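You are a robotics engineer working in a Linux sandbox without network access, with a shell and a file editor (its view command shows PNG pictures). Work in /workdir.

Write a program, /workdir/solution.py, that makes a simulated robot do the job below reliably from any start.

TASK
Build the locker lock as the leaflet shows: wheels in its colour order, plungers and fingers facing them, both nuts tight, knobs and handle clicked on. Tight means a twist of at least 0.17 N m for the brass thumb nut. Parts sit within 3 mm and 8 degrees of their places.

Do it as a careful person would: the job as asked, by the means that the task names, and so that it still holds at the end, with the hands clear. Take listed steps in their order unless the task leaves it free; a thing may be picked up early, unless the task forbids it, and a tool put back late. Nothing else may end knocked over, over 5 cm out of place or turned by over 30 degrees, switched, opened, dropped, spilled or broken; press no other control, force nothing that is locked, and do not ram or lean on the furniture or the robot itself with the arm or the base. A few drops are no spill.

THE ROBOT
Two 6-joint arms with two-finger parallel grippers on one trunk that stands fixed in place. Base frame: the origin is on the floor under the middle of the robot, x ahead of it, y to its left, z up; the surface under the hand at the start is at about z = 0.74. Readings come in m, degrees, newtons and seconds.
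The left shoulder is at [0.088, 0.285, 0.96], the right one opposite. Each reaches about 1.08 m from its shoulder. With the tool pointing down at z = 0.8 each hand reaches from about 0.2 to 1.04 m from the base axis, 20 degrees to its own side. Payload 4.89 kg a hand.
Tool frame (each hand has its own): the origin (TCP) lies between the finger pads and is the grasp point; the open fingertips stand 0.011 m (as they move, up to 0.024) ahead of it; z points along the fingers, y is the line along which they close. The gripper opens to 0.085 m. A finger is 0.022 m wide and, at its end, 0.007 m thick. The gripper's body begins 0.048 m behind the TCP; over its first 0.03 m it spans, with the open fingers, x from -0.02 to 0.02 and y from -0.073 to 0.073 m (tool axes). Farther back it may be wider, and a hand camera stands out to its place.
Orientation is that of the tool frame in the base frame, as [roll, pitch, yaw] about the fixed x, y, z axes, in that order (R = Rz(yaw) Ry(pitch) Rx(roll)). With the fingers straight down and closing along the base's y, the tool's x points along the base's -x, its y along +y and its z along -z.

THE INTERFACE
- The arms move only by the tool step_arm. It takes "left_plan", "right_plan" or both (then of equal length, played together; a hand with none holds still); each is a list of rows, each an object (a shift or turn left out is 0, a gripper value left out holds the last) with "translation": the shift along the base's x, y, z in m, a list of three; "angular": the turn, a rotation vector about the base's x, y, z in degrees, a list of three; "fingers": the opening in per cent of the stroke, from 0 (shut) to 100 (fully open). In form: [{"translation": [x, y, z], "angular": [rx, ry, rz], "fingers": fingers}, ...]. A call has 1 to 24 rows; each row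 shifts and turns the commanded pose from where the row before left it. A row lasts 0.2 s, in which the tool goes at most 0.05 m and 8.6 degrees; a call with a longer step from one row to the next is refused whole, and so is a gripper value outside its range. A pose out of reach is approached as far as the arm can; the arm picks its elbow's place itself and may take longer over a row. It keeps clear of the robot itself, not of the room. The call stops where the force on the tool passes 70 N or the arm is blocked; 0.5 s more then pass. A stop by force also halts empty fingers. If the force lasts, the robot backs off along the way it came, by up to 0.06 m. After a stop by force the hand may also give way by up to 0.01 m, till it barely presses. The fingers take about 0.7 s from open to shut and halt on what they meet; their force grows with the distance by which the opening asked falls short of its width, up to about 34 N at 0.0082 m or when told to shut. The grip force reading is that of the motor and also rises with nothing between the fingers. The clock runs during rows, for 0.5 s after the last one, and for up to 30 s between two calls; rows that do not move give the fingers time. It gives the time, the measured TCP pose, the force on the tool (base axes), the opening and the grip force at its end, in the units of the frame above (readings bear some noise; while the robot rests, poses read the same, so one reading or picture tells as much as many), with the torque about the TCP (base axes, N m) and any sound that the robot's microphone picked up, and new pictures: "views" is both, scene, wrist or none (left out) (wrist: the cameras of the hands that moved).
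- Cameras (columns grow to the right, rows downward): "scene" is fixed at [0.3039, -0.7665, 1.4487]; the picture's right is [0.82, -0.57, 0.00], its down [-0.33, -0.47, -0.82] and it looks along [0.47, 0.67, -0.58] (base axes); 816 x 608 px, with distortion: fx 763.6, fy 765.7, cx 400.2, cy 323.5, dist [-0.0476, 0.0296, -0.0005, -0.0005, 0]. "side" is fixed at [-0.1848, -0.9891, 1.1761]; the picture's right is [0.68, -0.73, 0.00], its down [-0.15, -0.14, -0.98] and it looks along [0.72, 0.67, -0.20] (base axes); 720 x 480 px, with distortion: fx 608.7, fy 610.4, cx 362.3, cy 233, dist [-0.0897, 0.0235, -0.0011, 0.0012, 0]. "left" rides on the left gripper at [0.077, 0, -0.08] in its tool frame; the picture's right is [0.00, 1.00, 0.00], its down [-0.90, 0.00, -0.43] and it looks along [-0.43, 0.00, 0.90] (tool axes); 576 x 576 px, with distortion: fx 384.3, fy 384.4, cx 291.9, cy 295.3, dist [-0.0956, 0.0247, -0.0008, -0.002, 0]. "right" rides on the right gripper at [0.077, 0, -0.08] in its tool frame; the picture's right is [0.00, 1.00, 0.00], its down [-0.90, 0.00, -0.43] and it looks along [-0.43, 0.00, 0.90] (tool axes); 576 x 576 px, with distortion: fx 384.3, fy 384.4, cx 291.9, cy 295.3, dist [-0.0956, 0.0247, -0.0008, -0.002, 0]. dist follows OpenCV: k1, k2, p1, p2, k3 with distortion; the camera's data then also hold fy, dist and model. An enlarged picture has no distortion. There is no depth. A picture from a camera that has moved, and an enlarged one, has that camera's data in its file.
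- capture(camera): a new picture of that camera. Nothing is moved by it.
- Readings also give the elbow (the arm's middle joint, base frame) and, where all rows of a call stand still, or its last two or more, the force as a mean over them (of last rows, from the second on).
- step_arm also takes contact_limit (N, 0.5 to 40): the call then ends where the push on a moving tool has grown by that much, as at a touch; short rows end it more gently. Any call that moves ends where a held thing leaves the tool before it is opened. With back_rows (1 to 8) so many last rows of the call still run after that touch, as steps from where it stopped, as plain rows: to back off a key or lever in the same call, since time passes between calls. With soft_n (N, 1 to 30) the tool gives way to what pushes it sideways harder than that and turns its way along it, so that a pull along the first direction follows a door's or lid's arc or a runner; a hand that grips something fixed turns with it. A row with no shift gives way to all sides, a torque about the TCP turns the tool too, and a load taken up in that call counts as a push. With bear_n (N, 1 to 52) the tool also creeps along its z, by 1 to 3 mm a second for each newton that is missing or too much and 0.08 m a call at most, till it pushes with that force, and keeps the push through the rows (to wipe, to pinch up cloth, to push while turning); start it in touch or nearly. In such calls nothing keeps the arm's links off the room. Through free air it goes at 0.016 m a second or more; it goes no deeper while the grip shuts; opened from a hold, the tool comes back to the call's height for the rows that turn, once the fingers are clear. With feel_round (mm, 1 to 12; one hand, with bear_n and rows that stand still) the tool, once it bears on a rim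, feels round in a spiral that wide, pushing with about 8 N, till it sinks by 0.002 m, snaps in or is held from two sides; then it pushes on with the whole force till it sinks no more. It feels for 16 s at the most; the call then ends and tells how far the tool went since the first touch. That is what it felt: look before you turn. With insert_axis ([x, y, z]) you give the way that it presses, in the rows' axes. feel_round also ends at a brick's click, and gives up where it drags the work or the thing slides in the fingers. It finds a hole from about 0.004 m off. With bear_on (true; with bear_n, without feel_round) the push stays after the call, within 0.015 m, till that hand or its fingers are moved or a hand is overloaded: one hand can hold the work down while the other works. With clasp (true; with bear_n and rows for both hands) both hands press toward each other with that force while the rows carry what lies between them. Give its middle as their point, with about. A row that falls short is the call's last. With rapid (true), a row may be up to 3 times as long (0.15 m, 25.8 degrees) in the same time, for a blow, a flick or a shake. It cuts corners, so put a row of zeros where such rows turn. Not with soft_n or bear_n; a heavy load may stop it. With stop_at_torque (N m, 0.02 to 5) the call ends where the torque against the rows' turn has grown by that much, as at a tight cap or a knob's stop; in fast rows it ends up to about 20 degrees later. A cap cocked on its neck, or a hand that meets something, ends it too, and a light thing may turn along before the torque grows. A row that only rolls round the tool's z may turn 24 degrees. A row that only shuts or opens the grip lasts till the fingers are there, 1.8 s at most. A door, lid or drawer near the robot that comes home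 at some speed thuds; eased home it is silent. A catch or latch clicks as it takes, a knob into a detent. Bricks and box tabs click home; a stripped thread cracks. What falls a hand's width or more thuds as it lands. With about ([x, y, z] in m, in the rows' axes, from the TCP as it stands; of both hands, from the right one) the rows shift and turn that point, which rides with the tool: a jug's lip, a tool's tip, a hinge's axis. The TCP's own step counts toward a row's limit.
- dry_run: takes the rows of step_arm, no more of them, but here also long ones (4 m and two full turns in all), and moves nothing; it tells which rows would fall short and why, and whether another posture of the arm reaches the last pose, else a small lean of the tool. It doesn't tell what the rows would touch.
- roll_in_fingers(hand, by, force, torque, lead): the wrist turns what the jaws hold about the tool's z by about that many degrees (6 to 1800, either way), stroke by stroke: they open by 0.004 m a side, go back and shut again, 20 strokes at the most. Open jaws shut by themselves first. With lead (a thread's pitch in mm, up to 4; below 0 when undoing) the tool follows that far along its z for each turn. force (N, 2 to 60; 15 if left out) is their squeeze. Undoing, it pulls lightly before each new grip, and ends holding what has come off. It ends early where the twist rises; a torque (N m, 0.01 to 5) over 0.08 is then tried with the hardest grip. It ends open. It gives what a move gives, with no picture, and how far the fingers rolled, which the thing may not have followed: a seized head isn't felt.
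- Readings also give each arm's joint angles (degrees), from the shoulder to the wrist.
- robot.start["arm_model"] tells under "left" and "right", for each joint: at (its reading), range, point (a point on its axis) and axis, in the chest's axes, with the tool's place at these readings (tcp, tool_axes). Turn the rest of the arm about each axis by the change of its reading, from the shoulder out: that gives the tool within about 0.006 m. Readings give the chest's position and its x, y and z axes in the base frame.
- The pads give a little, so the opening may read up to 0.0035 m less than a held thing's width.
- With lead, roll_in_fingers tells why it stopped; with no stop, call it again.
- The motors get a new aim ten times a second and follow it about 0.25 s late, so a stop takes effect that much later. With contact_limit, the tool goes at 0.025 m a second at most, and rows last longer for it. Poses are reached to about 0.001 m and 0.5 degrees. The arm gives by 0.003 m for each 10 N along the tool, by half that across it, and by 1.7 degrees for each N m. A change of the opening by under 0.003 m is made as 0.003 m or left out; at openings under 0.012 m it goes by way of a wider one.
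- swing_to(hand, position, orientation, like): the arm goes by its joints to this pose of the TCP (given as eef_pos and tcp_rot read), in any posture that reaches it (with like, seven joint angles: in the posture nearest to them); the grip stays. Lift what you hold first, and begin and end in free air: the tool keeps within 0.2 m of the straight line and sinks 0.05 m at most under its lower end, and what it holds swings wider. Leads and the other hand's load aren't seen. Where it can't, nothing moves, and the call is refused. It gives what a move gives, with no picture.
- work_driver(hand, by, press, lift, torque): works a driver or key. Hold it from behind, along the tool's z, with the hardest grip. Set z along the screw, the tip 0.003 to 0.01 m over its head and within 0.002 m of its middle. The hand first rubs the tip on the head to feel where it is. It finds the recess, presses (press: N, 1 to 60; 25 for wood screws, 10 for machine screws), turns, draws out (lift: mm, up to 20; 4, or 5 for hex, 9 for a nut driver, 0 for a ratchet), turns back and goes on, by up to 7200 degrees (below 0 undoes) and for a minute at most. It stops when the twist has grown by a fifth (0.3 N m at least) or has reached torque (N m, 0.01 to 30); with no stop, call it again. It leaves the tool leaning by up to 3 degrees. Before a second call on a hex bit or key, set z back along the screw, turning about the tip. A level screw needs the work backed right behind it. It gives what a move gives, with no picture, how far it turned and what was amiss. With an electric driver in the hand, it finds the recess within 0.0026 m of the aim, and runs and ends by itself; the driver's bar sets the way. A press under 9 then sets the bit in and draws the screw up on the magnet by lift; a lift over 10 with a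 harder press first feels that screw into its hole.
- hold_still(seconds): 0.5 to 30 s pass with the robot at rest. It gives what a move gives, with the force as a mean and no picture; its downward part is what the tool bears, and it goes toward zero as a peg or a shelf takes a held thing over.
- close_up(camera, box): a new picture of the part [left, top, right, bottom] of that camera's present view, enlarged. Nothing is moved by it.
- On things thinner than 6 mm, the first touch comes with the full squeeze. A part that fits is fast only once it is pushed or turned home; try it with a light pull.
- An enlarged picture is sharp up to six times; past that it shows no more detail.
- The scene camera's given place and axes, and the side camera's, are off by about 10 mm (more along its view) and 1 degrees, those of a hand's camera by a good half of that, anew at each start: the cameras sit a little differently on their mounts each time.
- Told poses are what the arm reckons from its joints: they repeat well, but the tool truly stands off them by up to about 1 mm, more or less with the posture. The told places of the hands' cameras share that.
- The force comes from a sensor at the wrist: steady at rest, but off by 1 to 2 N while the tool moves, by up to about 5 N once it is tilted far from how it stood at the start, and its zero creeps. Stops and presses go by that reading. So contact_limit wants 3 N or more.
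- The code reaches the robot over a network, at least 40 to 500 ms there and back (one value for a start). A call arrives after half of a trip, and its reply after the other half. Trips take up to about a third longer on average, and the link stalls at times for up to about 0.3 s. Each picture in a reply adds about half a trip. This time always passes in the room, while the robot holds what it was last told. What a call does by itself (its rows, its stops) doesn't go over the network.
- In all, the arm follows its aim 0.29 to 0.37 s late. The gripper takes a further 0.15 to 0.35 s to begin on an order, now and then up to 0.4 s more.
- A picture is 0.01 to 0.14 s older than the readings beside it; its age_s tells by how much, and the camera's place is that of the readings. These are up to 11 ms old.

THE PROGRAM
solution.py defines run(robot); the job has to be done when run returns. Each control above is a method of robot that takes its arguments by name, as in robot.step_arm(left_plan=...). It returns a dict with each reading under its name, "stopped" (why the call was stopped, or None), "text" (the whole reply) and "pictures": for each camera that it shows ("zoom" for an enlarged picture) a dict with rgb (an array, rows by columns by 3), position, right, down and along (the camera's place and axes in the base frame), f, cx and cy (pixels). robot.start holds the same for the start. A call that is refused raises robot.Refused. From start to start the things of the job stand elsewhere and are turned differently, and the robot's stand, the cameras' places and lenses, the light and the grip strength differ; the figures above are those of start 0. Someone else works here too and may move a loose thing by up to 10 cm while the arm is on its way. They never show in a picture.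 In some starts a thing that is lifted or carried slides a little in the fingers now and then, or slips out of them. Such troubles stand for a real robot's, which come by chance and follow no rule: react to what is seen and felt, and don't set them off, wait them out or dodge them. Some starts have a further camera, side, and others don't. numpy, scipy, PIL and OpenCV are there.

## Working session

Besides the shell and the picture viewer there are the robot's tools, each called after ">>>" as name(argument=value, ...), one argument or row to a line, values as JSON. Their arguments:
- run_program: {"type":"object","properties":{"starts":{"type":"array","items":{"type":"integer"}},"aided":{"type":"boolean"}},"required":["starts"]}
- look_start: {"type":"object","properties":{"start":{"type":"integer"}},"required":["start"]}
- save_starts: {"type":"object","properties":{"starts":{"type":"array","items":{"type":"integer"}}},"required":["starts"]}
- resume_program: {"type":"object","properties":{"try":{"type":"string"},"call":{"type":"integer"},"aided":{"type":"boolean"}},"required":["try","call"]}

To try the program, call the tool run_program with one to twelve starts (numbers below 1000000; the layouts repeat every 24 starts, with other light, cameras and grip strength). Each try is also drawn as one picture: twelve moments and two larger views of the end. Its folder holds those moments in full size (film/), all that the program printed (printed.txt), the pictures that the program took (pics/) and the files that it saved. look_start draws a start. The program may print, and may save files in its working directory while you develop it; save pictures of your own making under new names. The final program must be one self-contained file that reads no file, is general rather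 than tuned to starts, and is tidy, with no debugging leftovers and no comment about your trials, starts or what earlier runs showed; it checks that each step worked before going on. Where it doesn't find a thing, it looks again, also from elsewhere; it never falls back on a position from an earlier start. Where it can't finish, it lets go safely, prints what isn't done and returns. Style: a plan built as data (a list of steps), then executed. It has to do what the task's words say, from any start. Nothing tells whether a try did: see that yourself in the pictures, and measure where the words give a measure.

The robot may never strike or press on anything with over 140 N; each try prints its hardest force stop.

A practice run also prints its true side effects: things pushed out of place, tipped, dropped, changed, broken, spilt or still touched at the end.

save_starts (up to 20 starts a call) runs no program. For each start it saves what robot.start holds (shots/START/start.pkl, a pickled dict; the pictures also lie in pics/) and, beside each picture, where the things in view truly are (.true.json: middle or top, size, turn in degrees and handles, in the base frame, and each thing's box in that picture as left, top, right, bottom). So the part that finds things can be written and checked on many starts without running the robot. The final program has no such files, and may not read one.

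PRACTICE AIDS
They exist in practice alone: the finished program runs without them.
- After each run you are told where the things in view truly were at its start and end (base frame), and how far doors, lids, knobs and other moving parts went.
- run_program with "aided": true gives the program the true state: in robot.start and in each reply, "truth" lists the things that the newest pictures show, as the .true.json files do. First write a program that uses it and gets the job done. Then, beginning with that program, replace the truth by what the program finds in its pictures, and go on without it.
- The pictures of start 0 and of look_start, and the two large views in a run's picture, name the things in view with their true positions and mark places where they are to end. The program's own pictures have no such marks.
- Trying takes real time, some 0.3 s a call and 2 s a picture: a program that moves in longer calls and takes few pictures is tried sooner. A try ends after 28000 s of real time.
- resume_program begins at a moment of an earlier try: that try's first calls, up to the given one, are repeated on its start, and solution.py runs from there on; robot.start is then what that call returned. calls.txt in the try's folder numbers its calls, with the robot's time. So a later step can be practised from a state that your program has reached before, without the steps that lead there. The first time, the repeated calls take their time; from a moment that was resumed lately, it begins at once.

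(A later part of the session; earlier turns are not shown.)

View /workdir/tmp/e1.png

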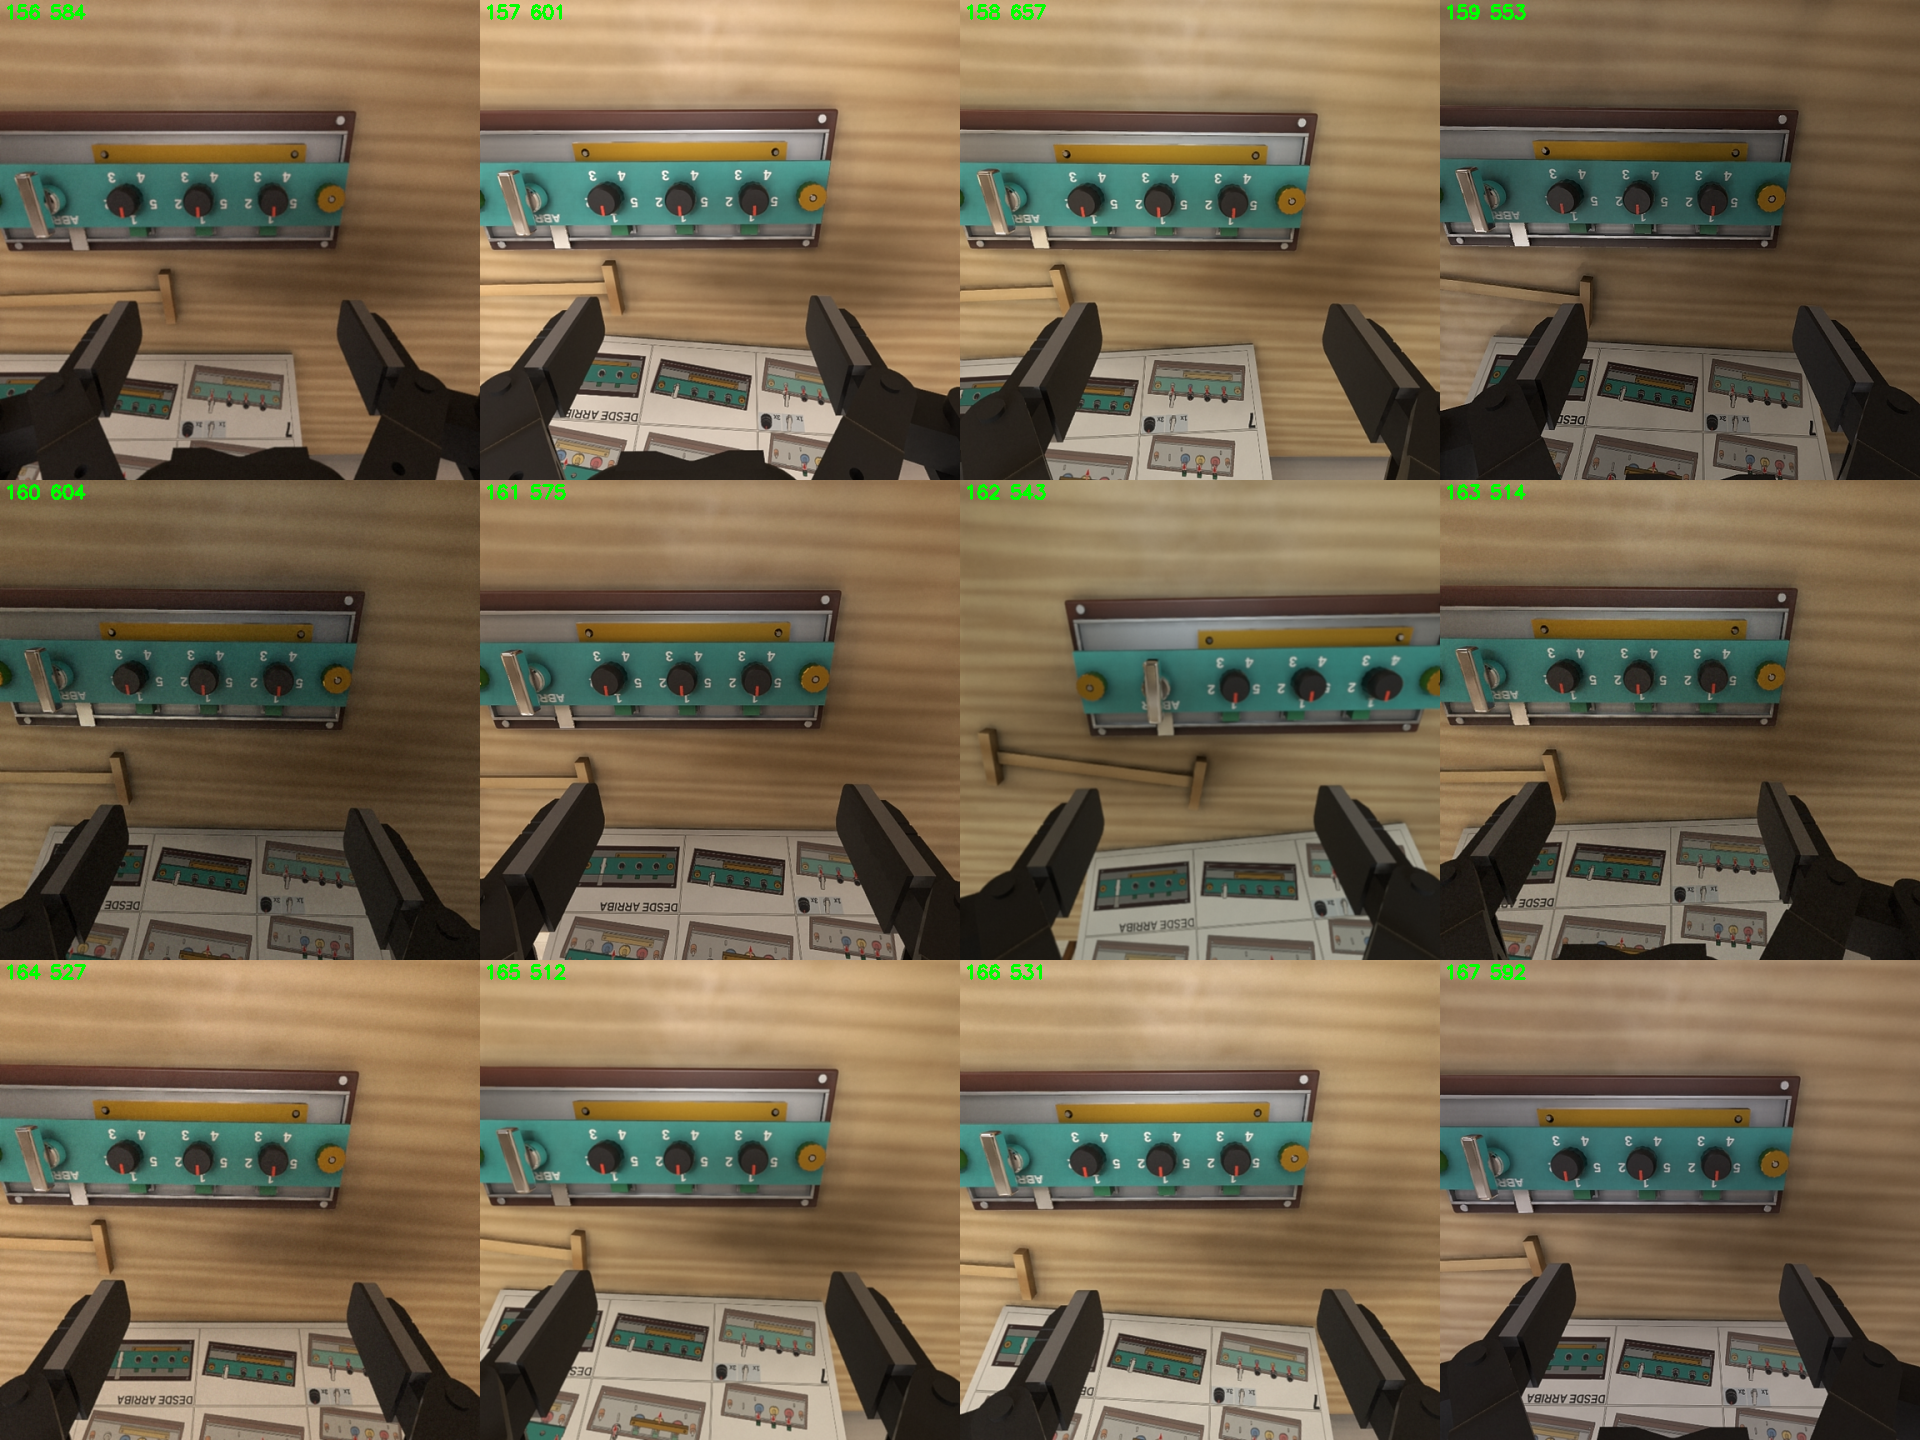

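View /workdir/tmp/e2.png

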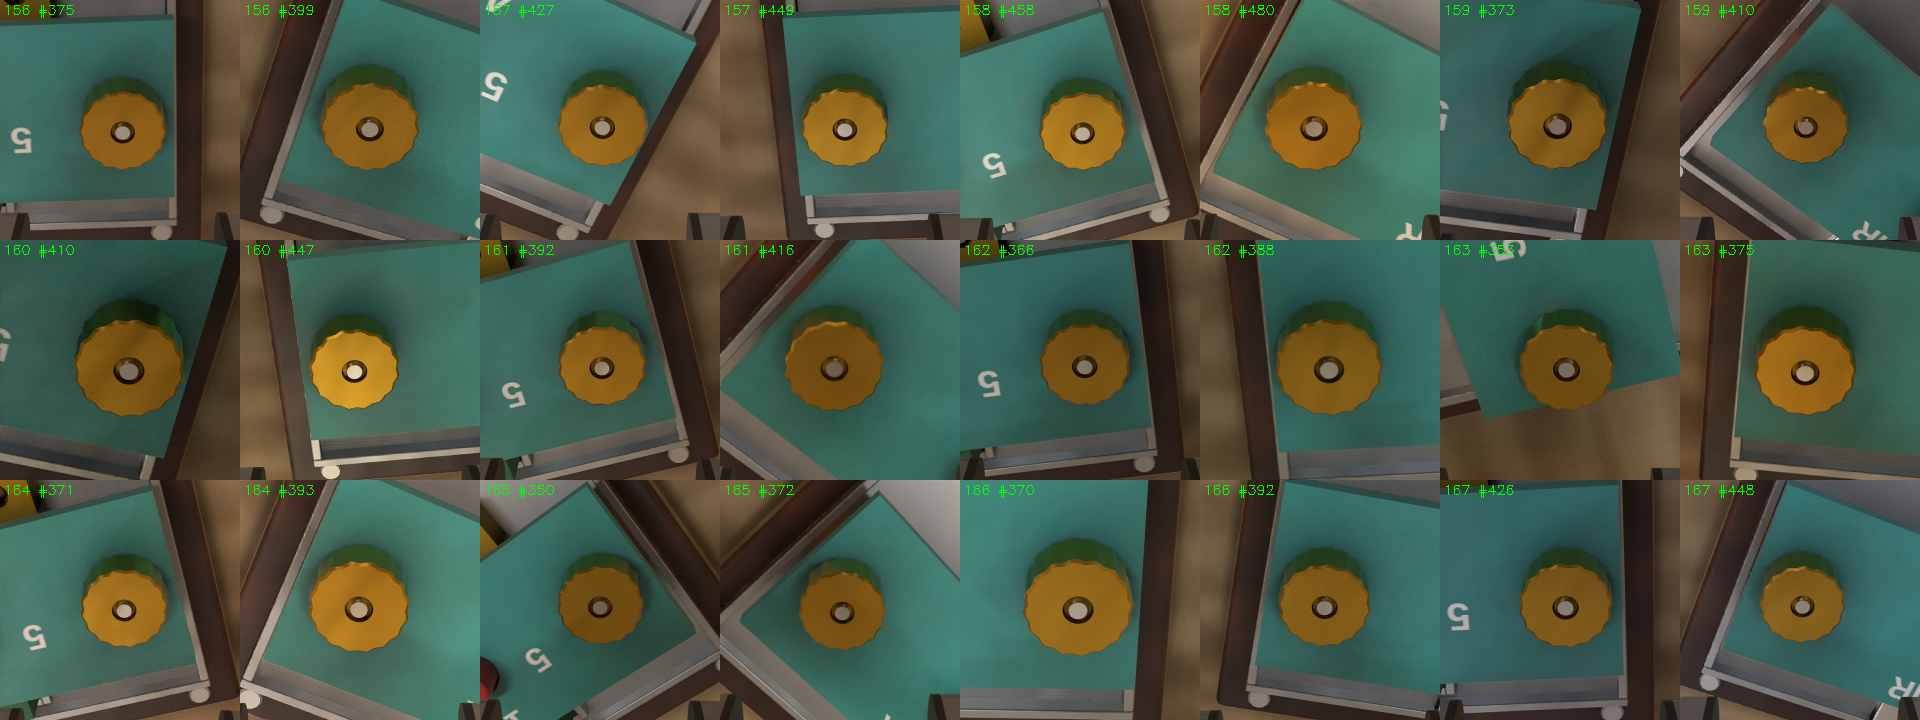

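View /workdir/tmp/e3.png

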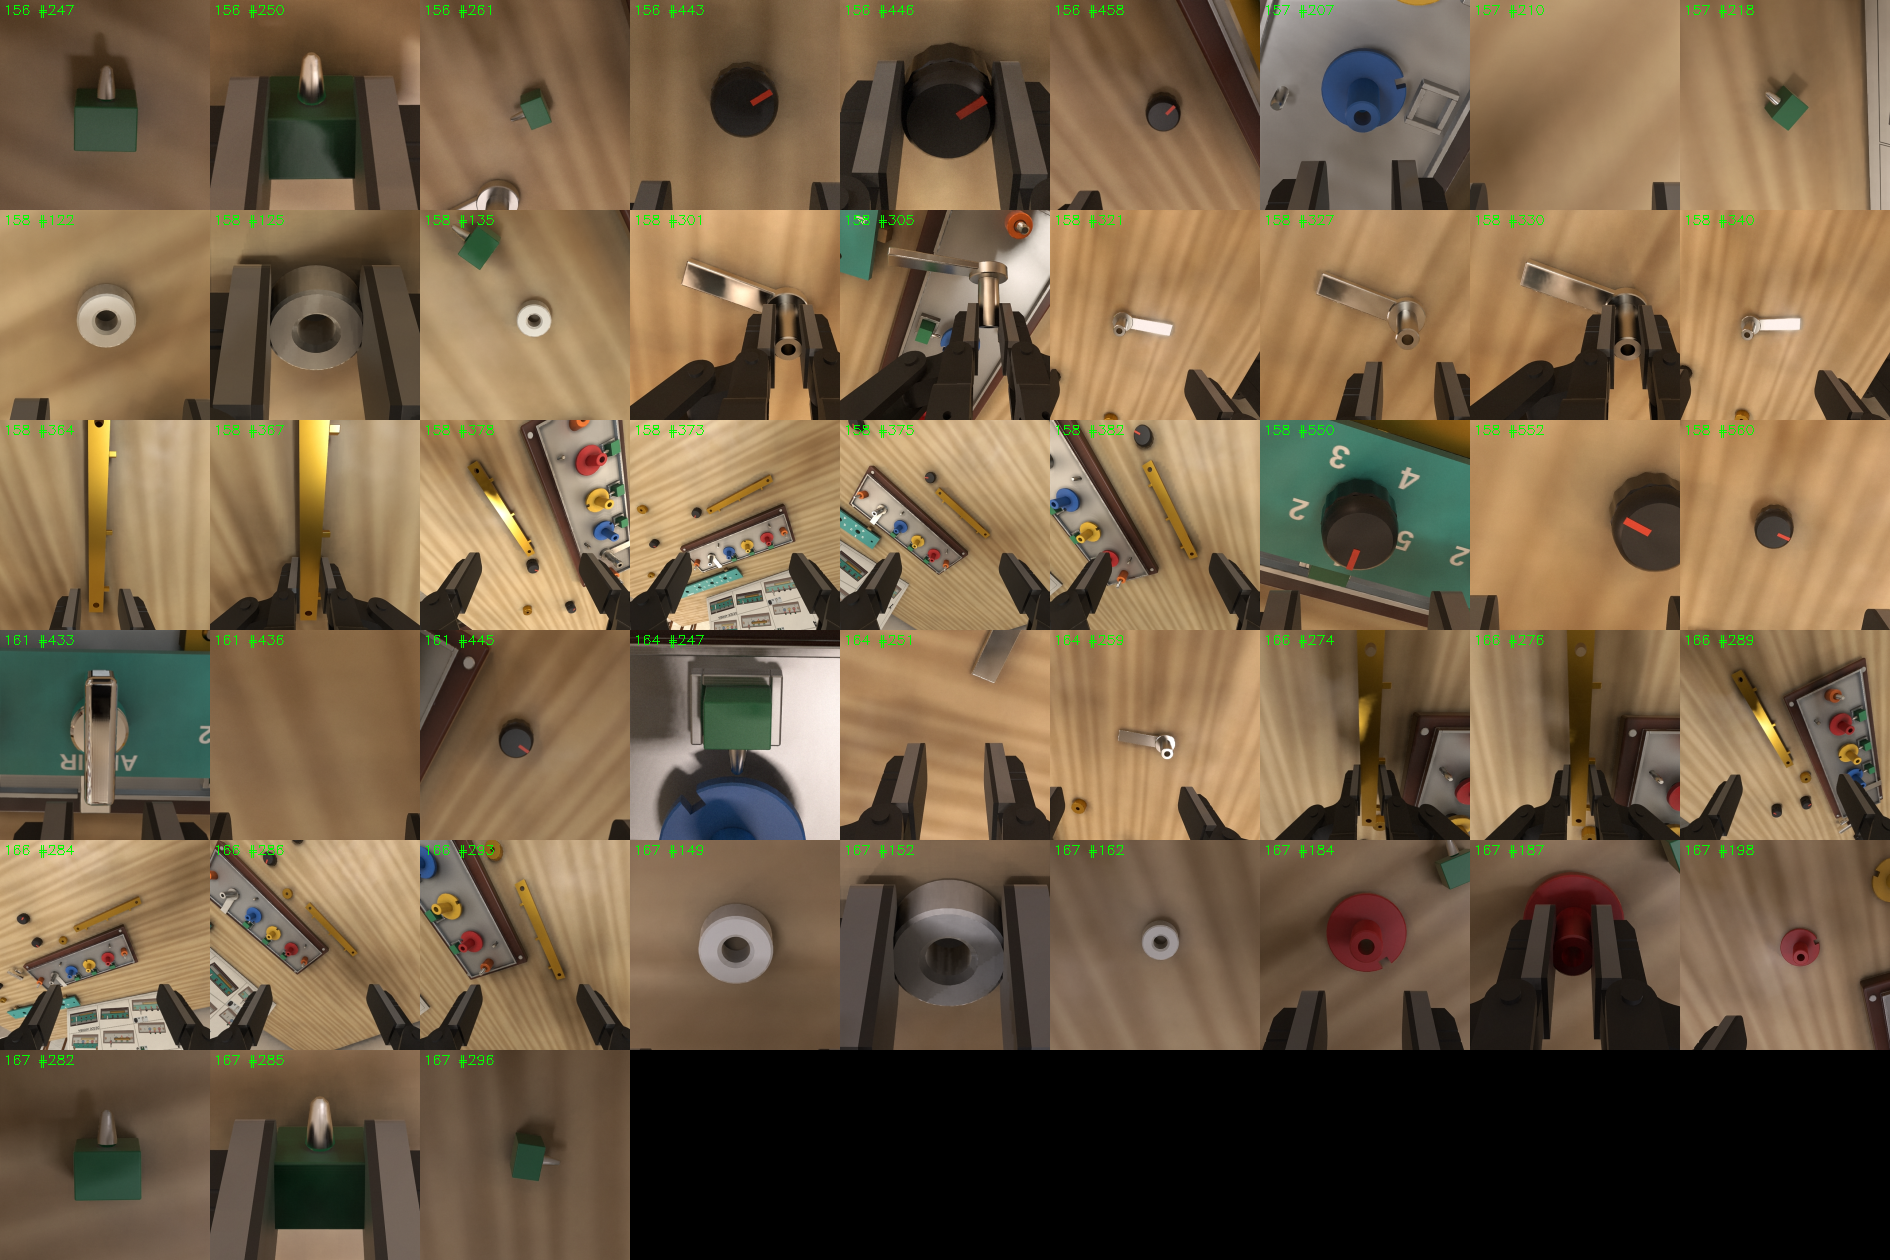

